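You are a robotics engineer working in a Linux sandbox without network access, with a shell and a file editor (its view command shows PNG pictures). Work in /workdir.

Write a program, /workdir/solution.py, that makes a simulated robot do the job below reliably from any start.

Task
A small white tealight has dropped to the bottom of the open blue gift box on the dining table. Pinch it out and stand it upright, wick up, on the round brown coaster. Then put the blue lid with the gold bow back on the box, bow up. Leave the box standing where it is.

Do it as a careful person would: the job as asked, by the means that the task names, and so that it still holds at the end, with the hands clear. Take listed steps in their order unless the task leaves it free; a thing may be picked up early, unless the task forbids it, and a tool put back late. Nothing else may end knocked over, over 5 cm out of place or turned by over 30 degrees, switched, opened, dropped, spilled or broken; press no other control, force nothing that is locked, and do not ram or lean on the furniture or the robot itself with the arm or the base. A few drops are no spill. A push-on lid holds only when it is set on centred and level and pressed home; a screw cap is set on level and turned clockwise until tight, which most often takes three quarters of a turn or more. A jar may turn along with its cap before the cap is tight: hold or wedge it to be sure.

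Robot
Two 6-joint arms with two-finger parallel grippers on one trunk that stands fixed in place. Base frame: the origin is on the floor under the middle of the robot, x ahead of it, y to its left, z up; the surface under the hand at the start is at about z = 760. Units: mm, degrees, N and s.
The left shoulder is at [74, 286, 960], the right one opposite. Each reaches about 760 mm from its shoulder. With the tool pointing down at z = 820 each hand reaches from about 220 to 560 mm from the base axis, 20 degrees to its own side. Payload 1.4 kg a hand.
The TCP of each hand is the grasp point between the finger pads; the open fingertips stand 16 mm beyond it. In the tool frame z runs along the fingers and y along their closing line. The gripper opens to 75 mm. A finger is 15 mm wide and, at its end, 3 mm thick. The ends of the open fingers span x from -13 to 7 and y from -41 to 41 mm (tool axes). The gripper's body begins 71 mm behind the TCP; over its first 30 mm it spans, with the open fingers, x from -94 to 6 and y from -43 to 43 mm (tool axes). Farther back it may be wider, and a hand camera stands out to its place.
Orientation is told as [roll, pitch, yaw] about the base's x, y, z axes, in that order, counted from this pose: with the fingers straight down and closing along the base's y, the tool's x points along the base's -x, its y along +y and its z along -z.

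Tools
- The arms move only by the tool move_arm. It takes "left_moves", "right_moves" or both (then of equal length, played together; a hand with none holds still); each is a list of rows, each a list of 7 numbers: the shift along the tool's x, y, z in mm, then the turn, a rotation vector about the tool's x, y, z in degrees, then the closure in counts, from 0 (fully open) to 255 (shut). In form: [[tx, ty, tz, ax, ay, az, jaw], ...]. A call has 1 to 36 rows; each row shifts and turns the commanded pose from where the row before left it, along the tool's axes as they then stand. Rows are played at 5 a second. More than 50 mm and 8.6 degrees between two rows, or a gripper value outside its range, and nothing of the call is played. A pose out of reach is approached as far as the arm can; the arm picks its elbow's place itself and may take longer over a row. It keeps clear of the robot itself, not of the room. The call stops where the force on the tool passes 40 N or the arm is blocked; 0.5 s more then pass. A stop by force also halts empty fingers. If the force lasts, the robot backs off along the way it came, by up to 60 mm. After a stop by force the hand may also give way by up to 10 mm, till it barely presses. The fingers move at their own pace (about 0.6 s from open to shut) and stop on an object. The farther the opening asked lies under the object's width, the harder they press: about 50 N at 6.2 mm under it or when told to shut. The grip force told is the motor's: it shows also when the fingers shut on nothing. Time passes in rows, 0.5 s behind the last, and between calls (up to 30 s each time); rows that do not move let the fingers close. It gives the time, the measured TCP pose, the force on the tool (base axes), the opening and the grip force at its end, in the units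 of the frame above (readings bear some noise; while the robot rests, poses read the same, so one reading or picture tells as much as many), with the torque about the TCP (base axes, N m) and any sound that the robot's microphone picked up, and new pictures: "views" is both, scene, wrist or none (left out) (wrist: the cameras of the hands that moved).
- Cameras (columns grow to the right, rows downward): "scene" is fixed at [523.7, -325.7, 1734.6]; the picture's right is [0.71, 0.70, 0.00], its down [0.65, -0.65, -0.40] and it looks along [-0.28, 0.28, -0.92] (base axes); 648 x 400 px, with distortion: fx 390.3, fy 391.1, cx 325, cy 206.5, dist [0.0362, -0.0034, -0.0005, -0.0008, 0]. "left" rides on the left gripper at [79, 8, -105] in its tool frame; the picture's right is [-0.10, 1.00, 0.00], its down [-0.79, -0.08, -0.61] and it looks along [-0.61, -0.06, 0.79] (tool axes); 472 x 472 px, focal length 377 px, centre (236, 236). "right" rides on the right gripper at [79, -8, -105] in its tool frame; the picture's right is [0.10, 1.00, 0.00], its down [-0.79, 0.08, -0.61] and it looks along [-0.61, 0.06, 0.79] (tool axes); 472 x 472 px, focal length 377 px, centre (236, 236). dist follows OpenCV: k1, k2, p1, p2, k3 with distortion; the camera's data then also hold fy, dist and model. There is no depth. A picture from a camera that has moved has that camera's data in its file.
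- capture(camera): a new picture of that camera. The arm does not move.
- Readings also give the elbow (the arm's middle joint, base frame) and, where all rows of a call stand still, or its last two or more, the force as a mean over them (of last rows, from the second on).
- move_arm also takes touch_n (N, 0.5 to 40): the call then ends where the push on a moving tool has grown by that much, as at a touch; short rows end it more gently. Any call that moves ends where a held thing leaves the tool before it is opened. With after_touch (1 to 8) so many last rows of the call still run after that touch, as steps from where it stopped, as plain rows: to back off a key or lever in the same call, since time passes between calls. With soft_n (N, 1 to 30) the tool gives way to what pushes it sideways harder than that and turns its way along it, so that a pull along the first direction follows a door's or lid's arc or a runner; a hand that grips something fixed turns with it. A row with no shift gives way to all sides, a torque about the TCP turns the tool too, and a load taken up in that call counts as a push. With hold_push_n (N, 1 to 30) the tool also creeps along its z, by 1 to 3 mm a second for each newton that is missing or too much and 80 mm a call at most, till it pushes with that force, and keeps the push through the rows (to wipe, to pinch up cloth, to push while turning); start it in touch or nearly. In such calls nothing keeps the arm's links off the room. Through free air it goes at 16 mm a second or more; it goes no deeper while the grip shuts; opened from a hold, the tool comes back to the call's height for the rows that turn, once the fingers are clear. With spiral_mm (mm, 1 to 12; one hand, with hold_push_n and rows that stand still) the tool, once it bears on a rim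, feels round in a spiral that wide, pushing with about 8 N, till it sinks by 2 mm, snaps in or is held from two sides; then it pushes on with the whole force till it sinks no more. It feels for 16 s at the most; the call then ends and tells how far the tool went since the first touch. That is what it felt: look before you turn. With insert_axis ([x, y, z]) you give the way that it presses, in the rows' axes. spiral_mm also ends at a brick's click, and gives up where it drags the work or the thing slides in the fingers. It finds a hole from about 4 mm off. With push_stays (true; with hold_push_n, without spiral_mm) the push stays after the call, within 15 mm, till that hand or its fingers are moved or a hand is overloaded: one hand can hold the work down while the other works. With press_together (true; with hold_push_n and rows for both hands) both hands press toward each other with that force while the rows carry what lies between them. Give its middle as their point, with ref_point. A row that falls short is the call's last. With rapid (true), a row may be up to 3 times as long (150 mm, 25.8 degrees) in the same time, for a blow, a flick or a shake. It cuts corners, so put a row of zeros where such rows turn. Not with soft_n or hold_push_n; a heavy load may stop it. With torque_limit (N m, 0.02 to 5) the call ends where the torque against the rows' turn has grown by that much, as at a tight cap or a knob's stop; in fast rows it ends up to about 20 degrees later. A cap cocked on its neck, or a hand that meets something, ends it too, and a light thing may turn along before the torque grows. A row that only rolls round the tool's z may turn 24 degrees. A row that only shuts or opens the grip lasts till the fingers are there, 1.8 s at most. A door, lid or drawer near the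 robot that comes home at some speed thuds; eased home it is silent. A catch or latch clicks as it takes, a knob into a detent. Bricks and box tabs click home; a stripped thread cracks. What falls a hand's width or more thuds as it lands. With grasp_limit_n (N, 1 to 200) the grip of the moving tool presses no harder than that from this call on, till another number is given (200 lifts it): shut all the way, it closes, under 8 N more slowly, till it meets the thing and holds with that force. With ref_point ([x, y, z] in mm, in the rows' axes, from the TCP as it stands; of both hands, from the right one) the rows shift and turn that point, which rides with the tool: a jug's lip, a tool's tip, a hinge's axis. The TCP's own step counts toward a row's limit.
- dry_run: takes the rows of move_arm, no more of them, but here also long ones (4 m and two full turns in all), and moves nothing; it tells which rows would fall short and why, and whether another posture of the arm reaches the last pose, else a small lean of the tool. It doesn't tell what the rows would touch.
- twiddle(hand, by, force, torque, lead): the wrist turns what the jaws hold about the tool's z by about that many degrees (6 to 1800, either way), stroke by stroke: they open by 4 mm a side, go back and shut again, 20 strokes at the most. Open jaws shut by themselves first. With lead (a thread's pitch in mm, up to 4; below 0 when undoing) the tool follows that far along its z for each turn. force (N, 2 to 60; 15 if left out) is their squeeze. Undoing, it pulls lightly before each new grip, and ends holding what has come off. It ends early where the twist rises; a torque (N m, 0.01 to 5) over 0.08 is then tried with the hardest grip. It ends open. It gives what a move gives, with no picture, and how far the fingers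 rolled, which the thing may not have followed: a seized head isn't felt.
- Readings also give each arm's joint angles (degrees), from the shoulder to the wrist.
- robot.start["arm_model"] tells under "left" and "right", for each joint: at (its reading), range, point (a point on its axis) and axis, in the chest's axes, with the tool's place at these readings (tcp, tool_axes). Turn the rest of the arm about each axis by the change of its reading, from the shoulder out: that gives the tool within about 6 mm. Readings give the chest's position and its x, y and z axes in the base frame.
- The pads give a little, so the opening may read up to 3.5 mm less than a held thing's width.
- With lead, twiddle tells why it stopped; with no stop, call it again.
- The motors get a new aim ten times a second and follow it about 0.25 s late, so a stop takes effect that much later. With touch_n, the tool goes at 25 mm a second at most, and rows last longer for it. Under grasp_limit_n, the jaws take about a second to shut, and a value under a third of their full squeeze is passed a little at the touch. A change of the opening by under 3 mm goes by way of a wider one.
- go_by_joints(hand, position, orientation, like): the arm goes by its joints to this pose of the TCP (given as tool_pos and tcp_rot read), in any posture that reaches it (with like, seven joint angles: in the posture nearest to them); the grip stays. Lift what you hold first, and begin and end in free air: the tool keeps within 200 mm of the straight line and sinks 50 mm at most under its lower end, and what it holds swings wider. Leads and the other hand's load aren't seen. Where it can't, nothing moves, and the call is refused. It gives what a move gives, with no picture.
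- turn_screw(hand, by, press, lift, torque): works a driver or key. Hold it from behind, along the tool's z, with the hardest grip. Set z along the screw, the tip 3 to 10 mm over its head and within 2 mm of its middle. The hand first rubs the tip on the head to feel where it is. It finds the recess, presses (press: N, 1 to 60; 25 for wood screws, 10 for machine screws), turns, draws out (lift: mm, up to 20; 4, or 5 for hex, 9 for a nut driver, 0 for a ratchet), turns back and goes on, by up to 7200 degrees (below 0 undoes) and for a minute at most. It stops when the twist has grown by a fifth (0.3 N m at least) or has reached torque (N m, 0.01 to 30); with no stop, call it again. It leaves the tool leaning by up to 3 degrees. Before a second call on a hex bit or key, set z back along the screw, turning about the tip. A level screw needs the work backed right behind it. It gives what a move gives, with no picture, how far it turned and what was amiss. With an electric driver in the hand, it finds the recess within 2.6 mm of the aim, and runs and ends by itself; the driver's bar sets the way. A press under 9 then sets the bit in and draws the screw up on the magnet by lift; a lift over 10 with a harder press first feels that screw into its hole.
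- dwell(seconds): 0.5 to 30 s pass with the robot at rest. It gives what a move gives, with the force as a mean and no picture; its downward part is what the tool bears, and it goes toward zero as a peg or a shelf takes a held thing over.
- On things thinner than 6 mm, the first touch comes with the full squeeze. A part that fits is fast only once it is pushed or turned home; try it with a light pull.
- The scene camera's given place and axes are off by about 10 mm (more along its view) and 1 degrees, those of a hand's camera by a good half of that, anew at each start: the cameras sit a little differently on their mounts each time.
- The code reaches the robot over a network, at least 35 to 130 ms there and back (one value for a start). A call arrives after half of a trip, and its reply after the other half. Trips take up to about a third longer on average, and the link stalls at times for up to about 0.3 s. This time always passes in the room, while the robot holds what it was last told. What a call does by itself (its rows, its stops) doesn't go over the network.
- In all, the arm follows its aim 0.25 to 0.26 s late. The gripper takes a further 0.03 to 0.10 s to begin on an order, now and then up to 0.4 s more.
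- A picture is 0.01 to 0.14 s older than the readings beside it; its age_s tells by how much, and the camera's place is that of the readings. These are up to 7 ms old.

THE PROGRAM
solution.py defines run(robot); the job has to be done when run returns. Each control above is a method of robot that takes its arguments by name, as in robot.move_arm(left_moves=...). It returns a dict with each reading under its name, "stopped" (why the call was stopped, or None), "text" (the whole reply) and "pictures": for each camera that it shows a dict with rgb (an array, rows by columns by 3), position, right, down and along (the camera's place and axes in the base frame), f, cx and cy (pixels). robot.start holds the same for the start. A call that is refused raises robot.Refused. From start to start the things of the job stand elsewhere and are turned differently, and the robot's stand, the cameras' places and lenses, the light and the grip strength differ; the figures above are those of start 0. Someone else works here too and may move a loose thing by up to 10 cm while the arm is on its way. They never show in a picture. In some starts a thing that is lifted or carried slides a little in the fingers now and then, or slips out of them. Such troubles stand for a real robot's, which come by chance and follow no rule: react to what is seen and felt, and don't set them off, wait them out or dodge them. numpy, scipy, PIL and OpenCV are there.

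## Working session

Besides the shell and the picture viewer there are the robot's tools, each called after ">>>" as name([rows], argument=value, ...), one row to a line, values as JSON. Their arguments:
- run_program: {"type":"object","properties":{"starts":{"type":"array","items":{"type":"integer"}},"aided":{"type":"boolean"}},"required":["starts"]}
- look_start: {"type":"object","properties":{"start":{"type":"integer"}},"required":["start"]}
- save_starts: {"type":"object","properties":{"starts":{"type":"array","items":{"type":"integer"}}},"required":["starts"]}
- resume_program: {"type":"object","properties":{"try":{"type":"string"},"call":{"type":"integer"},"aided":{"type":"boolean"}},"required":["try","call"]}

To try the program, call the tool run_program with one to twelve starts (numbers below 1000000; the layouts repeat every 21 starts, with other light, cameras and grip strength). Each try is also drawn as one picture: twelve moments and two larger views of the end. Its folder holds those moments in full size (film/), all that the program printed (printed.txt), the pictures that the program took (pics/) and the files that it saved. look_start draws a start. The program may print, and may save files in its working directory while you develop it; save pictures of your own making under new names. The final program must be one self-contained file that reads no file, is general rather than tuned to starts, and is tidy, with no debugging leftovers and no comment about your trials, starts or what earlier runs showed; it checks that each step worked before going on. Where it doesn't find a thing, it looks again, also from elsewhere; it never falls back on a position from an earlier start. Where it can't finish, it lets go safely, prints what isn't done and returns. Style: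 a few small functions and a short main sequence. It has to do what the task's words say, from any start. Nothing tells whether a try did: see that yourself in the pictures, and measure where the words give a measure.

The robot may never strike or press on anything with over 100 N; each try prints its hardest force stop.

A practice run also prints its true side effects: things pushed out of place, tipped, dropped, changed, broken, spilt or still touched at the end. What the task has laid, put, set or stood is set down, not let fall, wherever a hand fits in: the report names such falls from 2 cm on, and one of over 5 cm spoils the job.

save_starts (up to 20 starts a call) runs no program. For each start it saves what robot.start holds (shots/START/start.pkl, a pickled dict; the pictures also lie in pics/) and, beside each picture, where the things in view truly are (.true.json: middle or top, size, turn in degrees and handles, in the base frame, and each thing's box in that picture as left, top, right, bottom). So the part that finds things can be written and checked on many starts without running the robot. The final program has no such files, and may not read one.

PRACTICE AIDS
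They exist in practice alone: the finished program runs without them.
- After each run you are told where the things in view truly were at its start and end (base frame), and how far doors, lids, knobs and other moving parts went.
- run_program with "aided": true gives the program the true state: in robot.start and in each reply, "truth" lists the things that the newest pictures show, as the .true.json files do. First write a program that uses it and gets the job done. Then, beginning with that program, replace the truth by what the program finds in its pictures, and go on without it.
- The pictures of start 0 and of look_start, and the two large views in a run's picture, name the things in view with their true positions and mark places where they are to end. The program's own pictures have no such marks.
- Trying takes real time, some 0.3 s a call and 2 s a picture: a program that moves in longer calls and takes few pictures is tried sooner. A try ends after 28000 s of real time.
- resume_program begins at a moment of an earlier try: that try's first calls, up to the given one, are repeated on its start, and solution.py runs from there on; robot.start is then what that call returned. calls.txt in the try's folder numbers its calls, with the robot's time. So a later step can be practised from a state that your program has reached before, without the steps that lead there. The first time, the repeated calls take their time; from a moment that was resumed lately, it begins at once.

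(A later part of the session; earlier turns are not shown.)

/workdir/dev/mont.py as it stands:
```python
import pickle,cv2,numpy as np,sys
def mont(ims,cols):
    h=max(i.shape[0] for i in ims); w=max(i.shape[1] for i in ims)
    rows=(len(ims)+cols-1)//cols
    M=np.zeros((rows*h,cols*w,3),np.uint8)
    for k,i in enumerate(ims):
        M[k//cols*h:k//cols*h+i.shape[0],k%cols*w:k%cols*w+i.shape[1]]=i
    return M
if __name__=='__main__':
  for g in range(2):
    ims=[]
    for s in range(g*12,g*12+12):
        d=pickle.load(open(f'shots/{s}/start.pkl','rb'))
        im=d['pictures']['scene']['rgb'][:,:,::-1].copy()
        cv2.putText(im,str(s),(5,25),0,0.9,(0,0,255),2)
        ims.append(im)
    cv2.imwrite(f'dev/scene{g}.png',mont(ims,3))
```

View /workdir/dev/w.png

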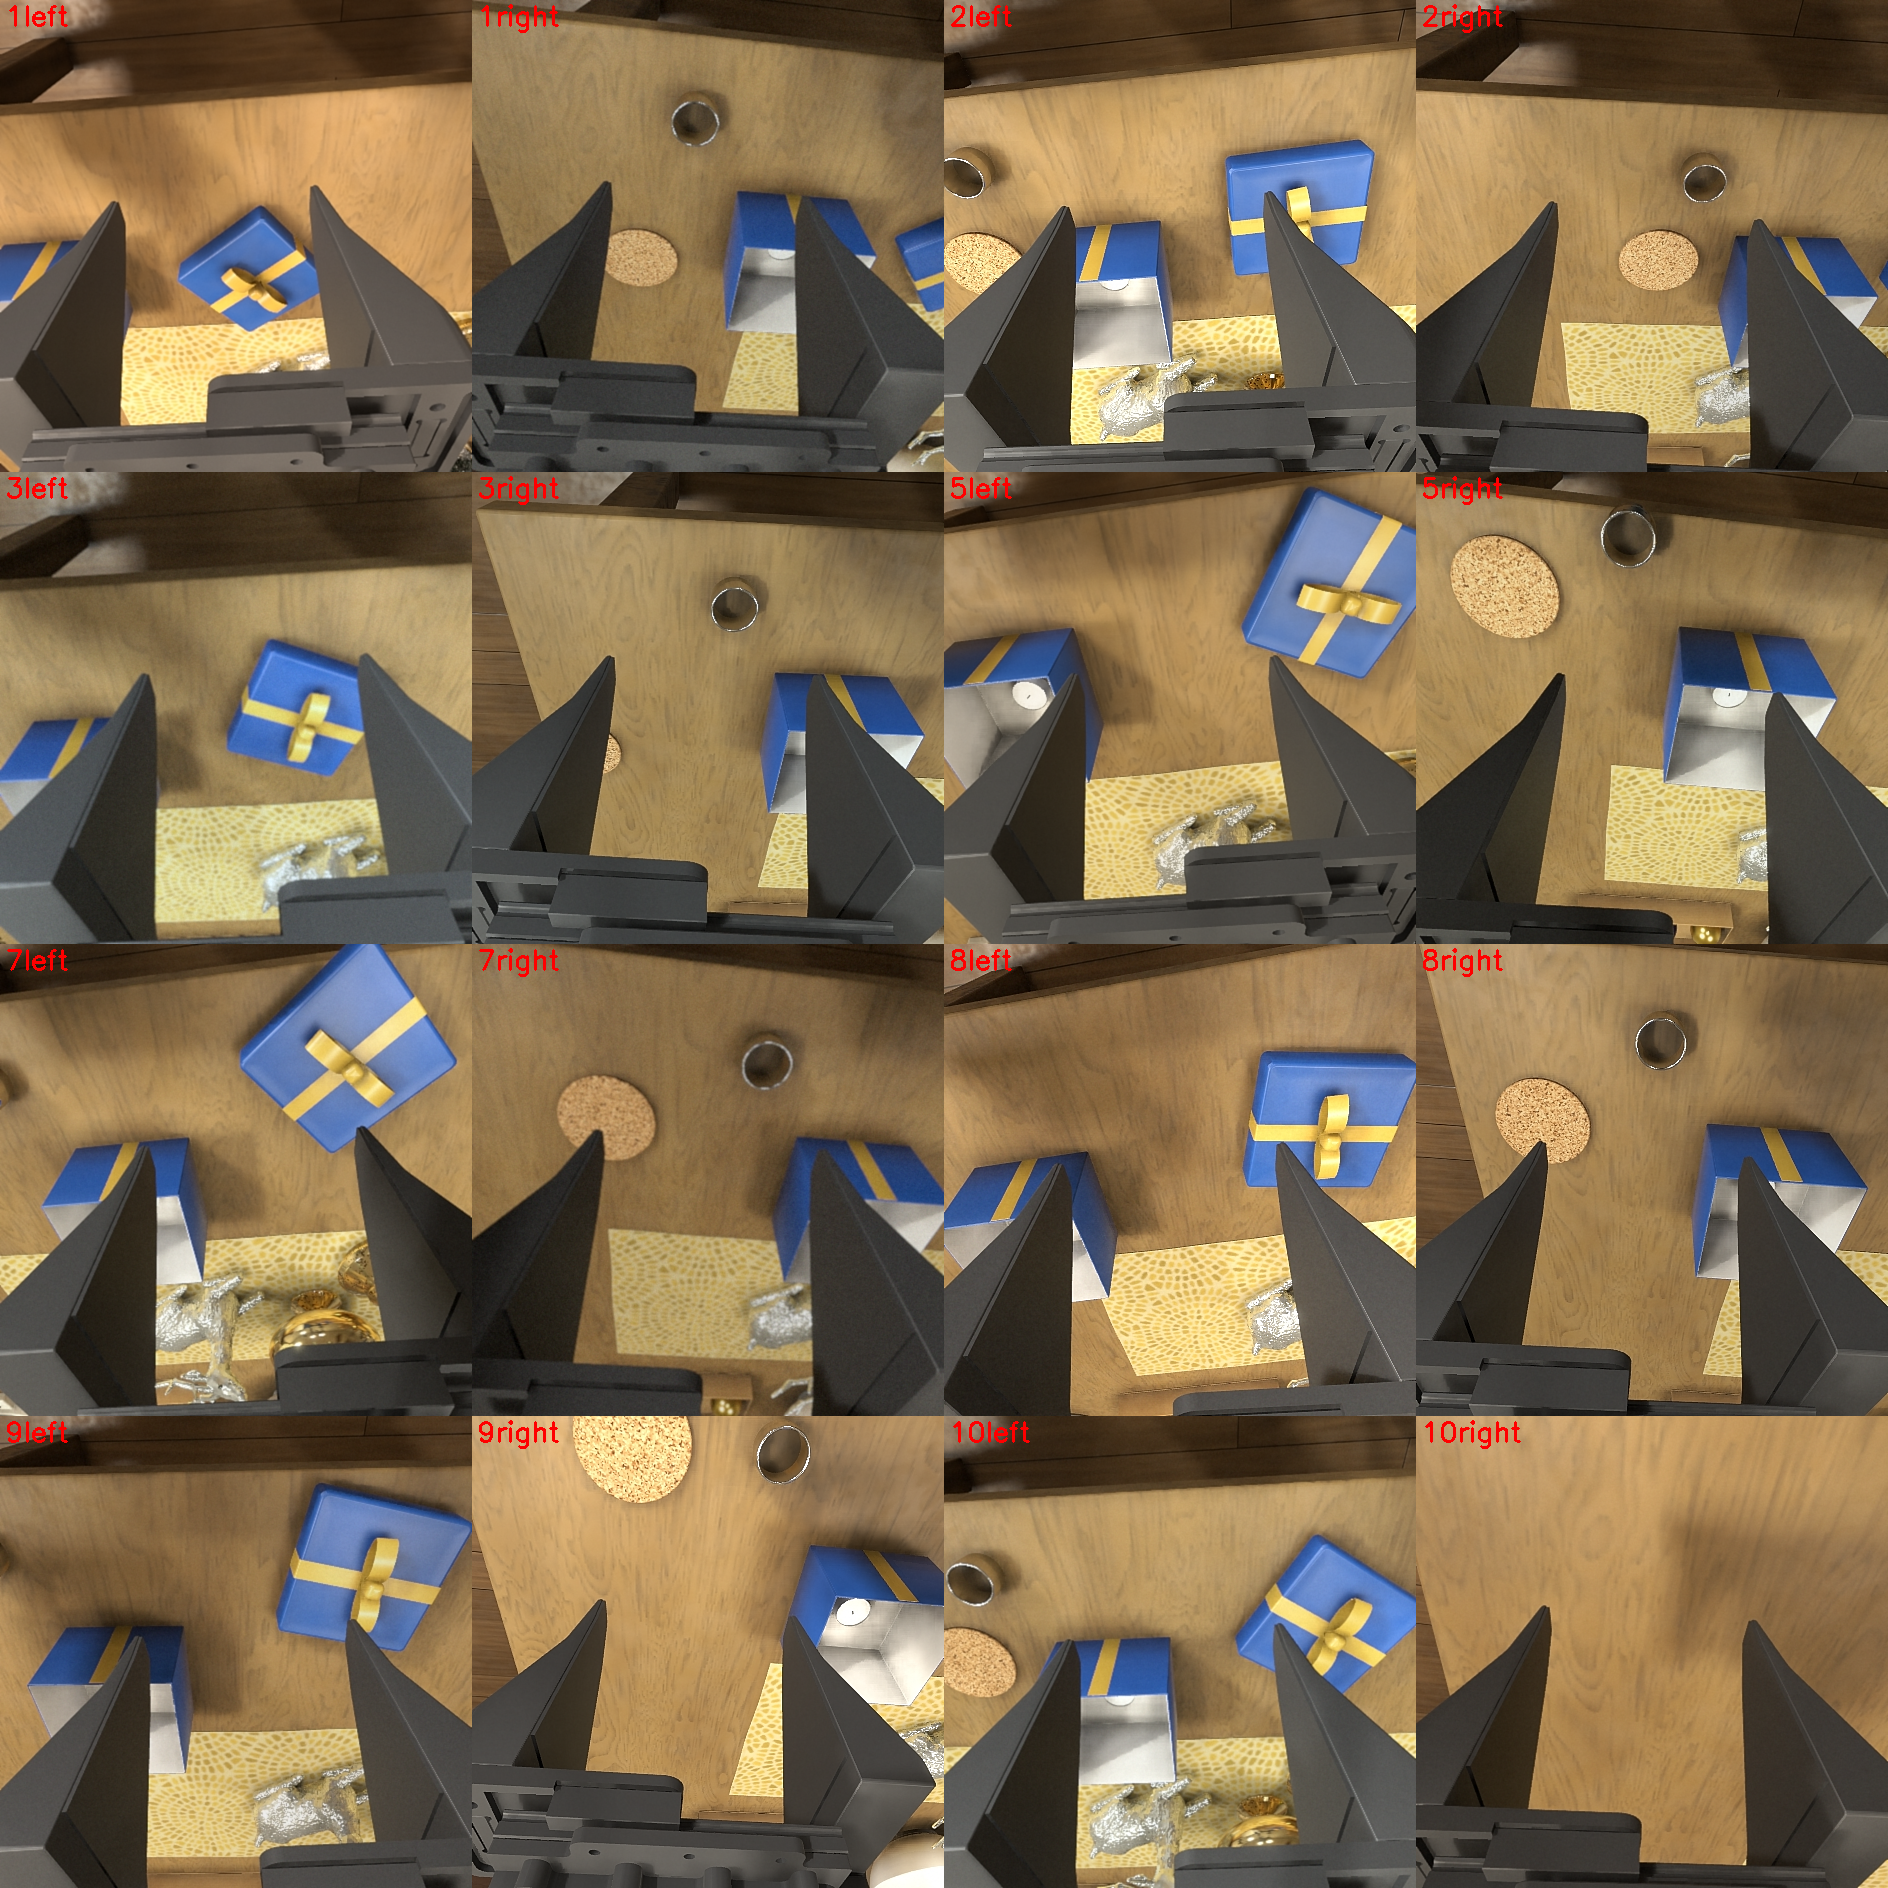

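View /workdir/dev/a.png

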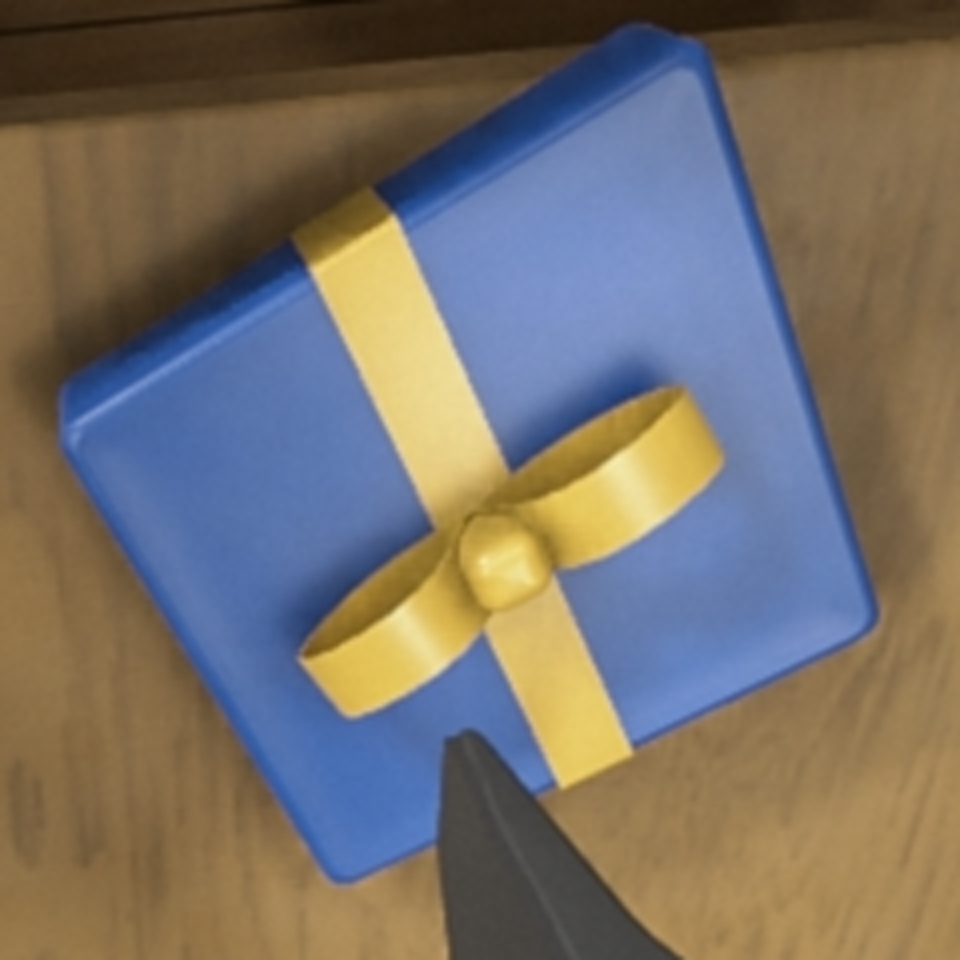

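```bash
cd /workdir; cat > dev/base.py <<'E'
import numpy as np, pickle, os
from scipy.spatial.transform import Rotation as Rot
R0=np.diag([-1.,1,-1])
def rpy(r,p,y): return Rot.from_euler('xyz',[r,p,y],degrees=True).as_matrix()@R0
def pose(rep,h): return np.array(rep[h+'_tool_pos'],float), rpy(*rep[h+'_tcp_rot'])
def tilt(yaw,t): return Rot.from_euler('ZY',[yaw,-t],degrees=True).as_matrix()@R0
def rows(p0,Ra,p1,Rb,jaw,step=40,turn=8):
    rv=Rot.from_matrix(Ra.T@Rb).as_rotvec()
    n=int(max(1,np.ceil(np.linalg.norm(p1-p0)/step),np.ceil(np.degrees(np.linalg.norm(rv))/turn)))
    out=[];R=Ra
    for i in range(n):
        out.append([*(R.T@(p1-p0)/n),*np.degrees(rv/n),jaw]); R=R@Rot.from_rotvec(rv/n).as_matrix()
    return [[float(x) for x in r] for r in out]
class B:
    def __init__(s,robot):
        s.r=robot; s.last=robot.start; s.log=[('start',robot.start)]; s.jaw={'left':0,'right':0}
        s.cmd={h:pose(robot.start,h) for h in s.jaw}
    def note(s,tag,rep,h=None):
        s.log.append((tag,rep))
        if 'left_tool_pos' in rep: s.last=rep
        if h: print(tag,h,'t',rep['clock'],rep[h+'_tool_pos'],rep[h+'_tcp_rot'],'F',rep[h+'_force'],'w',rep[h+'_grip_width'],rep[h+'_gripper_force'],'stop',rep['stopped'])
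        return rep
    def go(s,h,p,R,tag='go',jaw=None,step=40,frm='cmd',**k):
        if jaw is not None: s.jaw[h]=jaw
        p=np.array(p,float)
        p0,Ra=s.cmd[h] if frm=='cmd' else pose(s.last,h)
        rr=rows(p0,Ra,p,R,s.jaw[h],step)
        rep=s.r.move_arm(**{h+'_moves':rr},**k); s.cmd[h]=(p,R)
        print('  want',p.round(1),Rot.from_matrix(R@R0).as_euler('xyz',degrees=True).round(1))
        return s.note(tag,rep,h)
    def cap(s,c,tag='cap'):
        return s.note(tag,s.r.capture(camera=c))
    def save(s): pickle.dump(s.log,open('log.pkl','wb'))
E
cat dev/base.py > solution.py; cat >> solution.py <<'E'
def run(robot):
    b=B(robot)
    print(os.getcwd(), os.listdir('.'), [m for m in dir(robot) if not m.startswith('_')])
    print(robot.start['truth'])
    for i in range(3):
        b.note('zero',robot.move_arm(left_moves=[[0]*7]),'left')
    print(b.last['text'])
    b.go('left',[300,160,900],tilt(0,0),views='wrist')
    print(b.last['text']); print(b.last.keys())
    for i in range(2):
        b.note('zero',robot.move_arm(left_moves=[[0]*7]),'left')
    b.go('left',[340,160,900],tilt(0,0),views='wrist')
    b.go('left',[334,157,860],tilt(27,20),views='wrist')
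    b.go('left',[334,157,850],tilt(-63,30),views='wrist')
    b.go('left',[300,157,950],tilt(-63,0),views='wrist')
    b.go('right',[470,-127,980],tilt(0,0),views='wrist')
    b.go('right',[470,-127,900],tilt(0,0),views='wrist')
    b.go('right',[470,-127,900],tilt(0,15),views='wrist')
    b.go('right',[510,-127,950],tilt(0,10),views='wrist')
    b.go('right',[400,-160,950],tilt(0,0),views='wrist')
    b.go('left',[400,80,1000],tilt(-90,45),views='both')
    b.go('right',[400,-160,950],tilt(0,0),jaw=255,views='wrist')
    b.cap('left'); print(b.last.keys()); print(b.log[-1][1]['text'])
    b.go('right',[400,-160,950],tilt(90,0),jaw=0,views='wrist')
    b.cap('left')
    print(robot.dry_run(right_moves=rows(*b.cmd['right'],np.array([650,-100,800.]),tilt(0,0),0)))
    b.save()
E
```

```text
(no output)
```

>>> run_program(starts=[0], aided=true)

```text
start 0: the program ran to its end; ended at 24 s after 21 calls; force stops 0; side effects: none; picture: runs/003_start0/film.png
truly, at the start (base frame, mm): tealight middle [470.0, -127.0, 772.0], turned -90.0 degrees; coaster top [329.0, -381.0, 766.0], turned 41.0 degrees; box lid middle [334.0, 157.0, 786.0], turned 117.0 degrees; gift box middle [470.0, -127.0, 808.0], turned -90.0 degrees; napkin ring middle [320.0, -247.0, 774.0], turned -90.0 degrees; coaster middle [329.0, -381.0, 763.0], turned 41.0 degrees
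truly, at the end (base frame, mm): tealight middle [470.0, -127.0, 772.0], turned -90.0 degrees; coaster top [329.0, -381.0, 766.0], turned 41.0 degrees; box lid middle [334.0, 157.0, 786.0], turned 117.0 degrees; gift box middle [470.0, -127.0, 808.0], turned -90.0 degrees; napkin ring middle [320.0, -247.0, 774.0], turned -90.0 degrees; coaster middle [329.0, -381.0, 763.0], turned 41.0 degrees; deer figurine middle [715.0, 126.0, 845.0], turned 118.0 degrees; small snowy fir tree middle [735.0, 274.0, 950.0], turned -115.0 degrees; footed jar middle [740.0, 310.0, 829.0], turned -90.0 degrees
, -203.4, 963.7] [0.1, 0.0, 0.1] F [2.5, 0.6, 1.4] w 0.0 38.2 stop None
dict_keys(['stopped', 'text', 'clock', 'left_tool_pos', 'left_tcp_rot', 'left_force', 'left_mean force', 'left_ft_torque', 'left_grip_width', 'left_gripper_force', 'left_joint angles', 'left_elbow', 'right_tool_pos', 'right_tcp_rot', 'right_force', 'right_mean force', 'right_ft_torque', 'right_grip_width', 'right_gripper_force', 'right_joint angles', 'right_elbow', "right joints allow a turn about the tool's z of", 'chest position', 'chest axes', 'truth', 'pictures'])
taken
  want [ 400. -160.  950.] [ 0.  0. 90.]
go right t 23.4 [335.8, -204.3, 963.0] [0.0, 0.0, 89.6] F [3.8, 2.5, 1.5] w 75.0 0.1 stop None
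{'stopped': None, 'text': 'right hand would fall short: row 9, 10, 11, 12 (row 9: joint 4 at its end (1 is at the shoulder); short by 8.0 mm and 2.0 degrees; no clear posture reaches the last pose from here; it does with the tool turned by [21.0, -21.0, 0.0] degrees about the base axes)', 'right hand would fall short': 'row 9, 10, 11, 12 (row 9: joint 4 at its end (1 is at the shoulder); short by 8.0 mm and 2.0 degrees; no clear posture reaches the last pose from here; it does with the tool turned by [21.0, -21.0, 0.0] degrees about the base axes)', 'truth': [{'name': 'tealight', 'centre': [470.0, -127.0, 772.0], 'size': [38.0, 38.0, 17.0], 'yaw': -90.0, 'tilt': 0, 'foot_top_z': [764.0, 781.0]}, {'name': 'coaster', 'top': [329.0, -381.0, 766.0], 'size': [80.0, 80.0], 'yaw': 41.0}, {'name': 'box lid', 'centre': [334.0, 157.0, 786.0], 'size': [139.0, 139.0, 52.0], 'yaw': 117.0, 'tilt': 0, 'foot_top_z': [760.0, 812.0]}, {'name': 'gift box', 'centre': [470.0, -127.0, 808.0], 'size': [131.0, 131.0, 97.0], 'yaw': -90.0, 'tilt': 0, 'foot_top_z': [760.0, 857.0]}, {'name': 'napkin ring', 'centre': [320.0, -247.0, 774.0], 'size': [46.0, 46.0, 28.0], 'yaw': -90.0, 'tilt': 0, 'foot_top_z': [760.0, 788.0]}, {'name': 'coaster', 'centre': [329.0, -381.0, 763.0], 'size': [100.0, 100.0, 6.0], 'yaw': 41.0, 'tilt': 0, 'foot_top_z': [760.0, 766.0]}, {'name': 'deer figurine', 'centre': [715.0, 126.0, 845.0], 'size': [200.0, 110.0, 167.0], 'yaw': 118.0, 'tilt': 0, 'foot_top_z': [762.0, 929.0]}, {'name': 'small snowy fir tree', 'centre': [735.0, 274.0, 950.0], 'size': [188.0, 212.0, 291.0], 'yaw': -115.0, 'tilt': 0, 'foot_top_z': [805.0, 1096.0]}, {'name': 'footed jar', 'centre': [740.0, 310.0, 829.0], 'size': [163.0, 163.0, 133.0], 'yaw': -90.0, 'tilt': 0, 'foot_top_z': [762.0, 895.0]}], 'pictures':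 {}}
```

```bash
cd /workdir; ls -R runs/003_start0; cut -c1-400 runs/003_start0/printed.txt; cat runs/003_start0/calls.txt | cut -c1-200
```

```text
runs/003_start0:
calls.txt
film
film.png
log.pkl
pics
printed.txt
solution.py

runs/003_start0/film:
00_0s.png
01_0s.png
02_5s.png
03_5s.png
04_10s.png
05_10s.png
06_16s.png
07_16s.png
08_19s.png
09_19s.png
10_24s.png
11_24s.png

runs/003_start0/pics:
000_left.json
000_left.png
000_right.json
000_right.png
000_scene.json
000_scene.png
004_left.json
004_left.png
008_left.json
008_left.png
009_left.json
009_left.png
010_left.json
010_left.png
012_left.json
012_left.png
013_right.json
013_right.png
014_right.json
014_right.png
015_right.json
015_right.png
016_right.json
016_right.png
018_right.json
018_right.png
019_left.json
019_left.png
019_scene.json
019_scene.png
020_right.json
020_right.png
021_left.json
021_left.png
022_right.json
022_right.png
023_left.json
023_left.png
/workdir/runs/003_start0 ['.link', 'solution.py', 'printed.txt', 'pics'] ['Refused', 'start']
[{'name': 'tealight', 'centre': [470.0, -127.0, 772.0], 'size': [38.0, 38.0, 17.0], 'yaw': -90.0, 'tilt': 0, 'foot_top_z': [764.0, 781.0]}, {'name': 'coaster', 'top': [329.0, -381.0, 766.0], 'size': [80.0, 80.0], 'yaw': 41.0}, {'name': 'box lid', 'centre': [334.0, 157.0, 786.0], 'size': [139.0, 139.0, 52.0], 'yaw': 117.0, 'tilt': 0, 'foot_top_z': [760.0, 812.0]}, {'name': 'gift box', 'centre': [47
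zero left t 0.8 [268.0, 56.6, 1014.0] [-0.1, -0.5, -0.3] F [-0.7, 0.0, 0.2] w 75.0 0.1 stop None
zero left t 1.5 [268.0, 56.6, 1014.0] [-0.1, -0.5, -0.3] F [0.1, -0.3, -0.7] w 75.0 0.1 stop None
zero left t 2.3 [268.0, 56.6, 1014.0] [-0.1, -0.5, -0.3] F [-0.1, -0.9, -1.0] w 75.0 0.1 stop None
clock: 2.3
left_tool_pos: [268.0, 56.6, 1014.0]
left_tcp_rot: [-0.1, -0.5, -0.3]
left_force: [-0.1, -0.9, -1.0]
left_mean force: [-0.26, 0.02, 0.15]
left_ft_torque: [-0.03, 0.0, -0.01]
left_grip_width: 75.0
left_gripper_force: 0.1
left_joint angles: [44.2, 17.7, 0.0, 76.3, 85.6, 90.3, 43.9]
left_elbow: [131.8, 230.1, 1212.1]
right_tool_pos: [322.7, -225.5, 1013.3]
right_tcp_rot: [0.4, 0.1, 0.0]
right_force: [-0.6, -0.4, -0.1]
right_mean force: [-0.17, 0.19, 0.05]
right_ft_torque: [0.0, -0.01, 0.0]
right_grip_width: 75.0
right_gripper_force: 0.0
right_joint angles: [13.4, 10.0, 0.0, 86.2, 83.9, 89.6, 13.4]
right_elbow: [124.0, -285.0, 1220.0]
left joints allow a turn about the tool's z of: [170.0, -70.0]
chest position: [-0.0, -0.0, 959.9]
chest axes: [[1.0, 0.0, 0.0], [0.0, 1.0, 0.0], [0.0, 0.0, 1.0]]
  want [300. 160. 900.] [0. 0. 0.]
go left t 3.6 [299.9, 159.4, 901.7] [0.3, -0.2, 0.2] F [2.3, -1.5, 1.7] w 75.0 0.1 stop None
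clock: 3.6
left_tool_pos: [299.9, 159.4, 901.7]
left_tcp_rot: [0.3, -0.2, 0.2]
left_force: [2.3, -1.5, 1.7]
left_ft_torque: [0.06, 0.0, 0.06]
left_grip_width: 75.0
left_gripper_force: 0.1
left_joint angles: [26.5, 12.3, 0.0, 109.0, 58.7, 90.3, 26.7]
left_elbow: [127.9, 265.9, 1217.9]
right_tool_pos: [322.7, -225.5, 1013.3]
right_tcp_rot: [0.4, 0.1, 0.0]
right_force: [0.3, 0.4, 0.6]
right_ft_torque: [0.01, 0.02, -0.01]
right_grip_width: 75.0
right_gripper_force: 0.0
right_joint angles: [13.4, 10.0, 0.0, 86.2, 83.9, 89.6, 13.4]
right_elbow: [124.0, -285.0, 1220.0]
left joints allow a turn about the tool's z of: [150.0, -90.0]
chest position: [-0.0, -0.0, 959.9]
chest axes: [[1.0, 0.0, 0.0], [0.0, 1.0, 0.0], [0.0, 0.0, 1.0]]
dict_keys(['stopped', 'text', 'clock', 'left_tool_pos', 'left_tcp_rot', 'left_force', 'left_ft_torque', 'left_grip_width', 'left_gripper_force', 'left_joint angles', 'left_elbow', 'right_tool_pos', 'right_tcp_rot', 'right_force', 'right_ft_torque', 'right_grip_width', 'right_gripper_force', 'right_joint angles', 'right_elbow', "left joints allow a turn about the tool's z of", 'chest position', 'ch
zero left t 4.4 [299.8, 159.6, 901.7] [0.3, -0.2, 0.2] F [1.4, -0.8, 2.2] w 75.0 0.2 stop None
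zero left t 5.2 [299.8, 159.7, 901.7] [0.3, -0.2, 0.2] F [1.6, -1.3, 1.6] w 75.0 0.1 stop None
  want [340. 160. 900.] [0. 0. 0.]
go left t 6.0 [337.7, 160.4, 900.2] [0.3, -0.3, 0.2] F [-5.8, 1.7, -1.8] w 75.0 0.0 stop None
  want [334. 157. 860.] [  0. -20.  27.]
go left t 7.5 [332.8, 157.1, 858.3] [0.5, -19.2, 26.7] F [1.7, -0.4, 0.4] w 75.0 0.0 stop None
  want [334. 157. 850.] [  0. -30. -63.]
go left t 10.5 [335.5, 155.9, 852.0] [0.9, -30.5, -62.9] F [-0.5, 0.4, 0.7] w 75.0 0.1 stop None
  want [300. 157. 950.] [  0.   0. -63.]
go left t 12.0 [296.1, 157.0, 950.4] [0.0, -0.3, -63.0] F [-6.4, 5.0, -2.5] w 75.0 0.1 stop None
  want [ 470. -127.  980.] [0. 0. 0.]
go right t 13.1 [403.0, -172.9, 996.2] [0.5, -0.2, 0.1] F [-9.4, -3.7, -4.5] w 75.0 0.0 stop None
  want [ 470. -127.  900.] [0. 0. 0.]
go right t 14.1 [403.8, -170.9, 915.6] [0.5, -0.1, 0.2] F [6.6, 1.9, 1.4] w 75.0 0.0 stop None
  want [ 470. -127.  900.] [  0. -15.   0.]
go right t 15.1 [404.2, -171.1, 912.7] [0.6, -14.6, 0.0] F [7.6, 1.4, 1.6] w 75.0 0.0 stop None
  want [ 510. -127.  950.] [  0. -10.   0.]
go right t 16.1 [440.6, -169.6, 965.5] [0.0, -10.5, -0.1] F [-9.7, -2.6, -3.9] w 75.0 0.0 stop None
  want [ 400. -160.  950.] [0. 0. 0.]
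go right t 17.2 [336.9, -202.9, 963.6] [-0.1, -0.2, 0.2] F [6.6, 2.4, 2.0] w 75.0 0.1 stop None
  want [ 400.   80. 1000.] [ -0. -45. -90.]
go left t 19.2 [398.2, 81.1, 1000.5] [0.1, -44.3, -89.7] F [-7.5, 0.0, -3.4] w 75.0 0.0 stop None
  want [ 400. -160.  950.] [0. 0. 0.]
go right t 20.4 [335.1, -203.4, 963.7] [0.1, 0.0, 0.1] F [2.5, 0.6, 1.4] w 0.0 38.2 stop None
dict_keys(['stopped', 'text', 'clock', 'left_tool_pos', 'left_tcp_rot', 'left_force', 'left_mean force', 'left_ft_torque', 'left_grip_width', 'left_gripper_force', 'left_joint angles', 'left_elbow', 'right_tool_pos', 'right_tcp_rot', 'right_force', 'right_mean force', 'right_ft_torque', 'right_grip_width', 'right_gripper_force', 'right_joint angles', 'right_elbow', "right joints allow a turn about
taken
  want [ 400. -160.  950.] [ 0.  0. 90.]
go right t 23.4 [335.8, -204.3, 963.0] [0.0, 0.0, 89.6] F [3.8, 2.5, 1.5] w 75.0 0.1 stop None
{'stopped': None, 'text': 'right hand would fall short: row 9, 10, 11, 12 (row 9: joint 4 at its end (1 is at the shoulder); short by 8.0 mm and 2.0 degrees; no clear posture reaches the last pose from here; it does with the tool turned by [21.0, -21.0, 0.0] degrees about the base axes)', 'right hand would fall short': 'row 9, 10, 11, 12 (row 9: joint 4 at its end (1 is at the shoulder); short by 
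1 0.8 s move_arm
2 1.5 s move_arm
3 2.3 s move_arm
4 3.6 s move_arm
5 4.4 s move_arm
6 5.2 s move_arm
7 6.0 s move_arm
8 7.5 s move_arm
9 10.5 s move_arm
10 12.0 s move_arm
11 13.1 s move_arm
12 14.1 s move_arm
13 15.1 s move_arm
14 16.1 s move_arm
15 17.2 s move_arm
16 19.2 s move_arm
17 20.4 s move_arm
18 20.5 s capture
19 23.4 s move_arm
20 23.5 s capture
21 23.6 s dry_run
```

View /workdir/runs/003_start0/film.png

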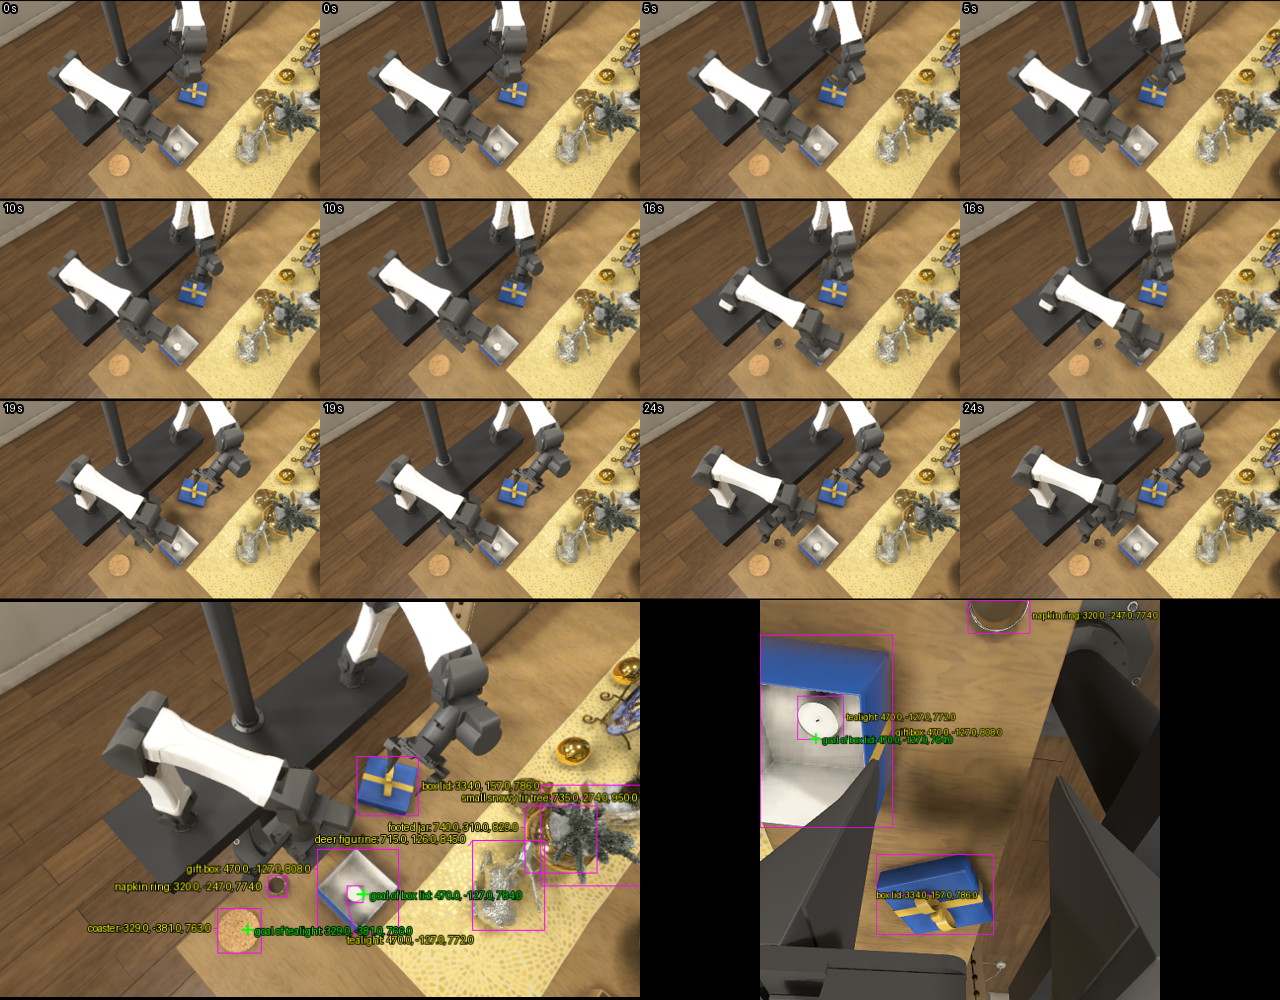

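```bash
cd /workdir; python3 - <<'E'
import sys,glob; sys.path.insert(0,'dev')
from mont import *
ims=[]
for f in sorted(glob.glob('runs/003_start0/pics/0[0-9][0-9]_[lr]*.png'))[2:]:
    im=cv2.imread(f); cv2.putText(im,f.split('/')[-1],(5,25),0,0.7,(0,0,255),2); ims.append(im)
cv2.imwrite('dev/w.png',mont(ims,4))
L=pickle.load(open('runs/003_start0/log.pkl','rb'))
print(L[11][1]['text'])
E
```

```text
clock: 13.1
left_tool_pos: [296.8, 156.5, 950.9]
left_tcp_rot: [0.1, -0.4, -63.0]
left_force: [-3.2, 1.9, -1.9]
left_ft_torque: [-0.07, -0.01, -0.04]
left_grip_width: 75.0
left_gripper_force: 0.0
left_joint angles: [35.4, 9.4, 0.0, 100.9, 69.3, 89.9, -27.6]
left_elbow: [112.0, 262.9, 1220.1]
right_tool_pos: [403.0, -172.9, 996.2]
right_tcp_rot: [0.5, -0.2, 0.1]
right_force: [-9.4, -3.7, -4.5]
right_ft_torque: [0.0, -0.04, 0.04]
right_grip_width: 75.0
right_gripper_force: 0.0
right_joint angles: [18.0, 31.8, 0.0, 60.0, 87.8, 89.6, 17.9]
right_elbow: [210.8, -251.1, 1184.1]
right hand out of reach, approached as far as the arm can: row 3 (row 3: joint 4 at its end (1 is at the shoulder); short by 8.0 mm and 0.0 degrees)
right joints allow a turn about the tool's z of: [100.0, -140.0]
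chest position: [-0.0, -0.0, 959.9]
chest axes: [[1.0, 0.0, 0.0], [0.0, 1.0, 0.0], [0.0, 0.0, 1.0]]
```

View /workdir/dev/w.png

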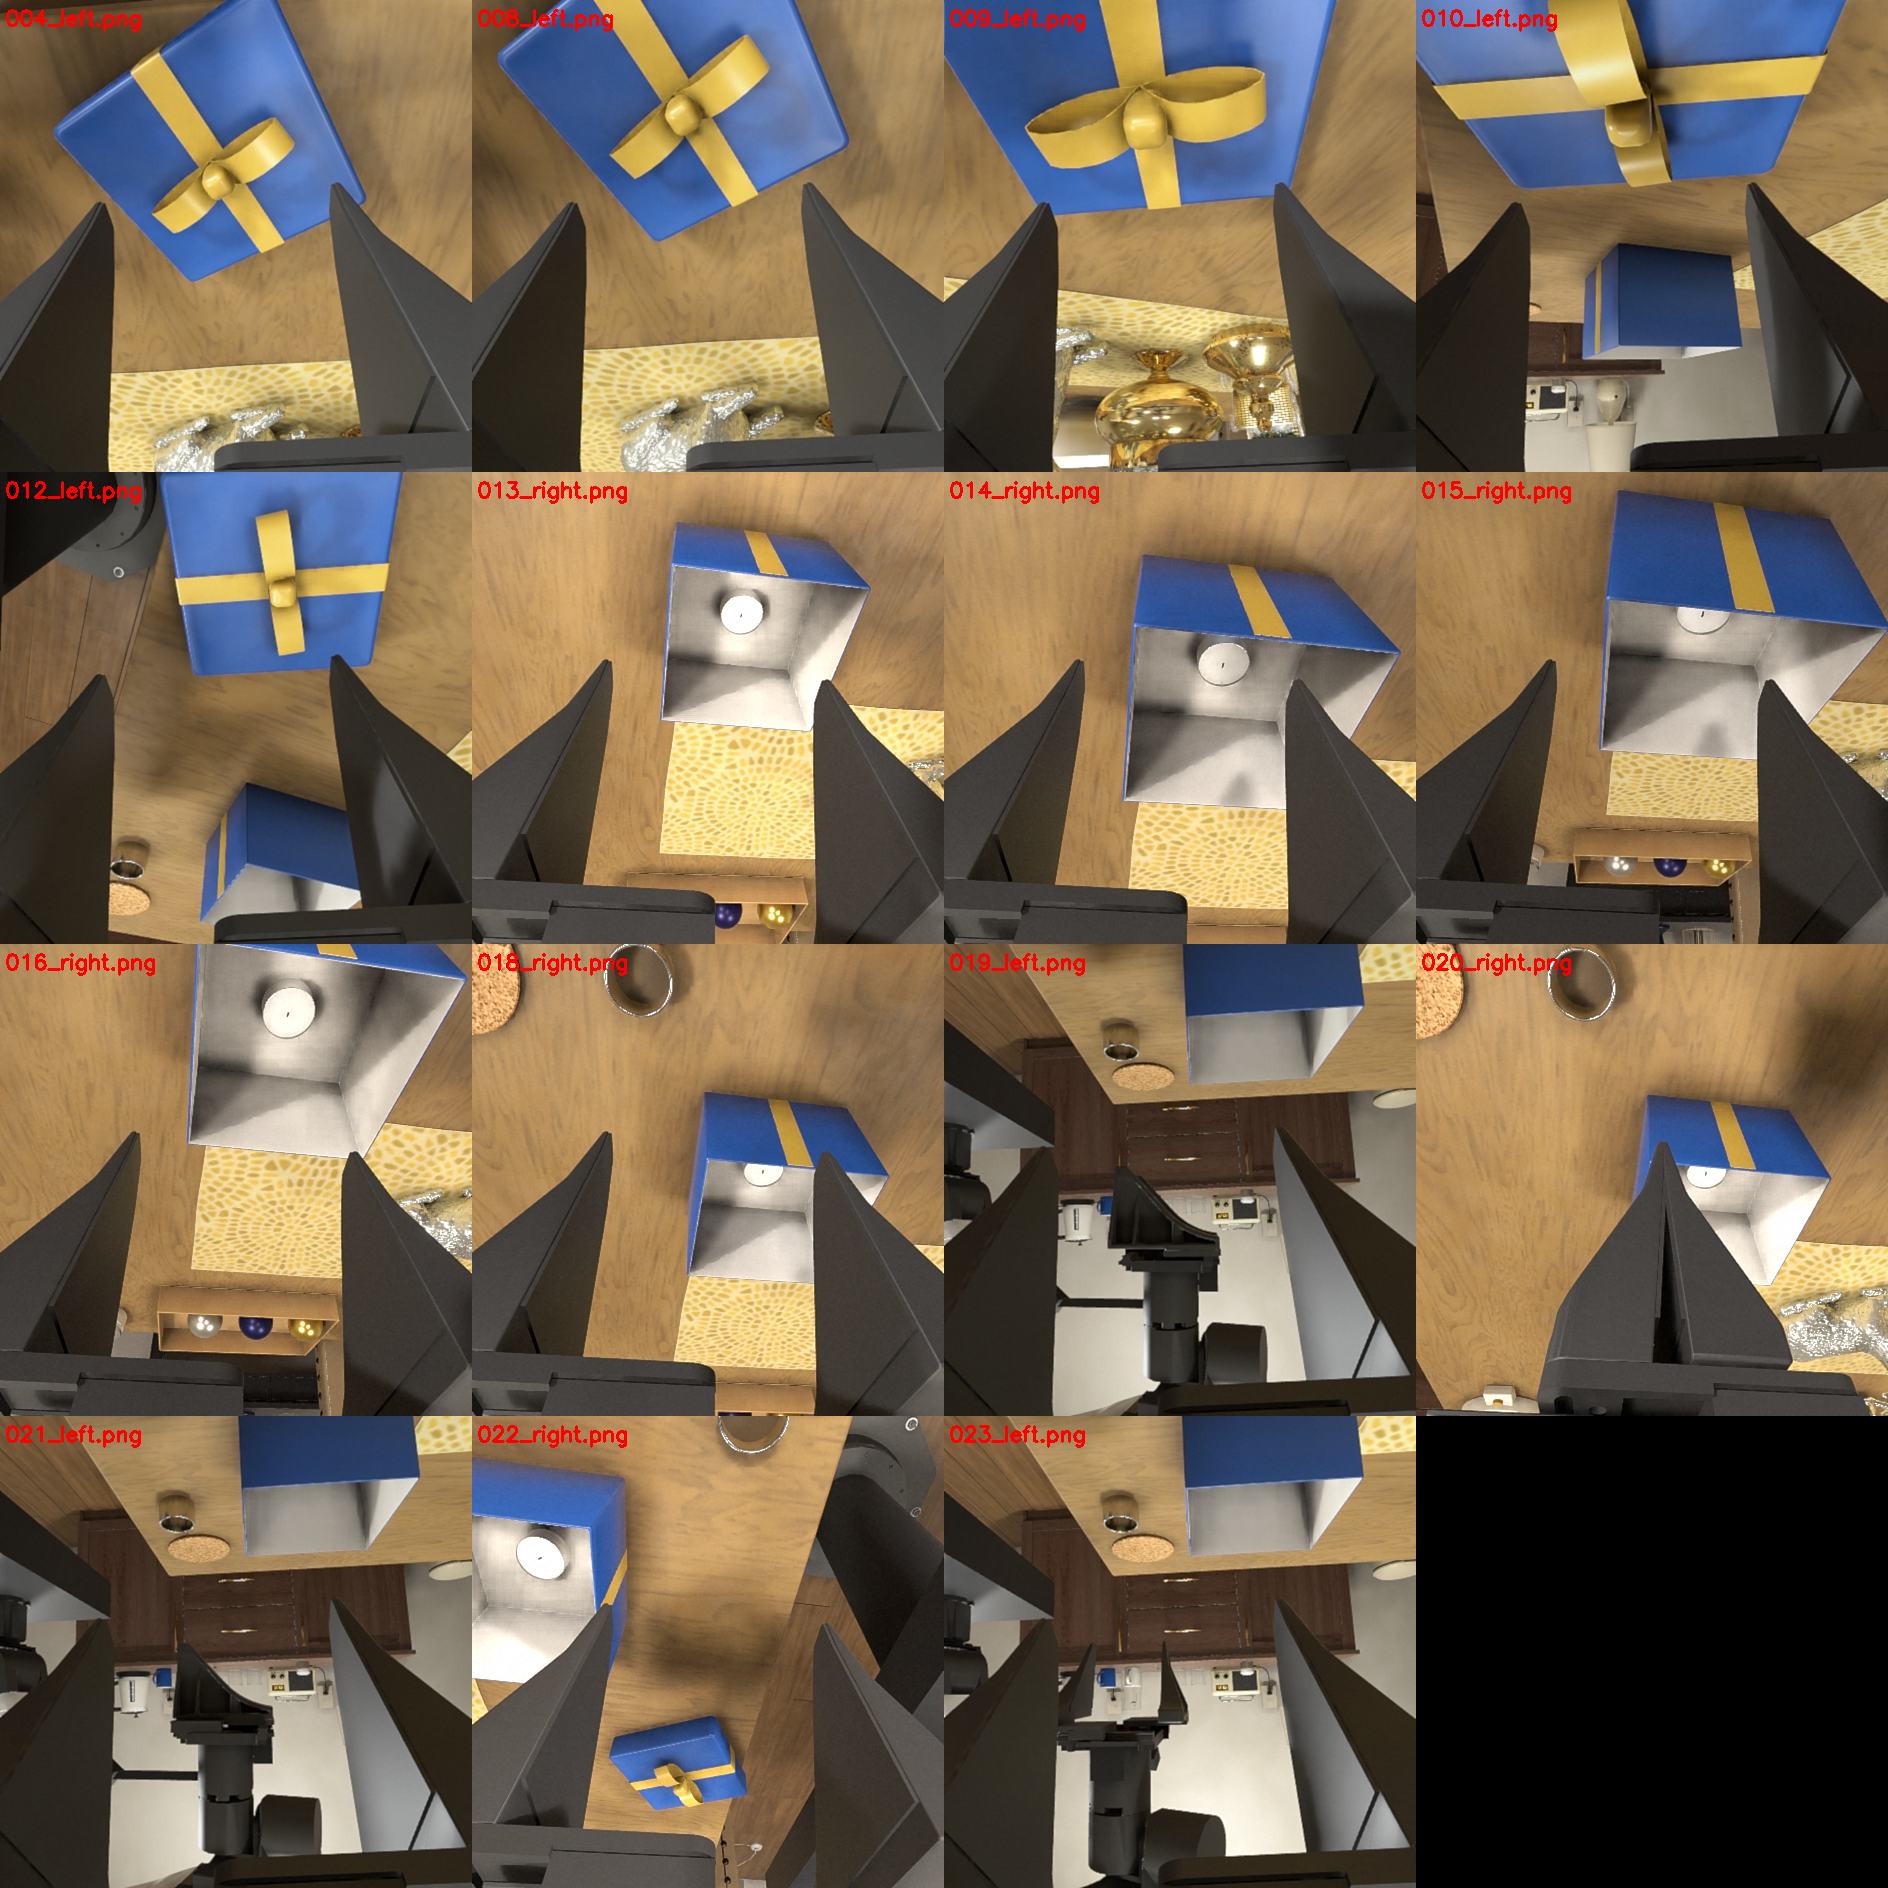

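```bash
cd /workdir; python3 - <<'E'
import sys,glob; sys.path.insert(0,'dev')
from mont import *
ims=[]
for f,(x,y) in [('019_left',(80,200)),('021_left',(80,200)),('023_left',(70,200))]:
    im=cv2.imread(f'runs/003_start0/pics/{f}.png')[y:y+220,x:x+220]
    im=((im/255.)**0.5*255).astype(np.uint8)
    ims.append(cv2.resize(im,None,fx=3,fy=3,interpolation=cv2.INTER_CUBIC)[::-1,::-1])
for f,(x,y) in [('009_left',(90,0)),('010_left',(100,0)),('022_right',(100,250))]:
    im=cv2.imread(f'runs/003_start0/pics/{f}.png')[y:y+220,x:x+220]
    ims.append(cv2.resize(im,None,fx=3,fy=3,interpolation=cv2.INTER_CUBIC)[::-1,::-1])
cv2.imwrite('dev/w.png',mont(ims,3))
E
```

```text
(no output)
```

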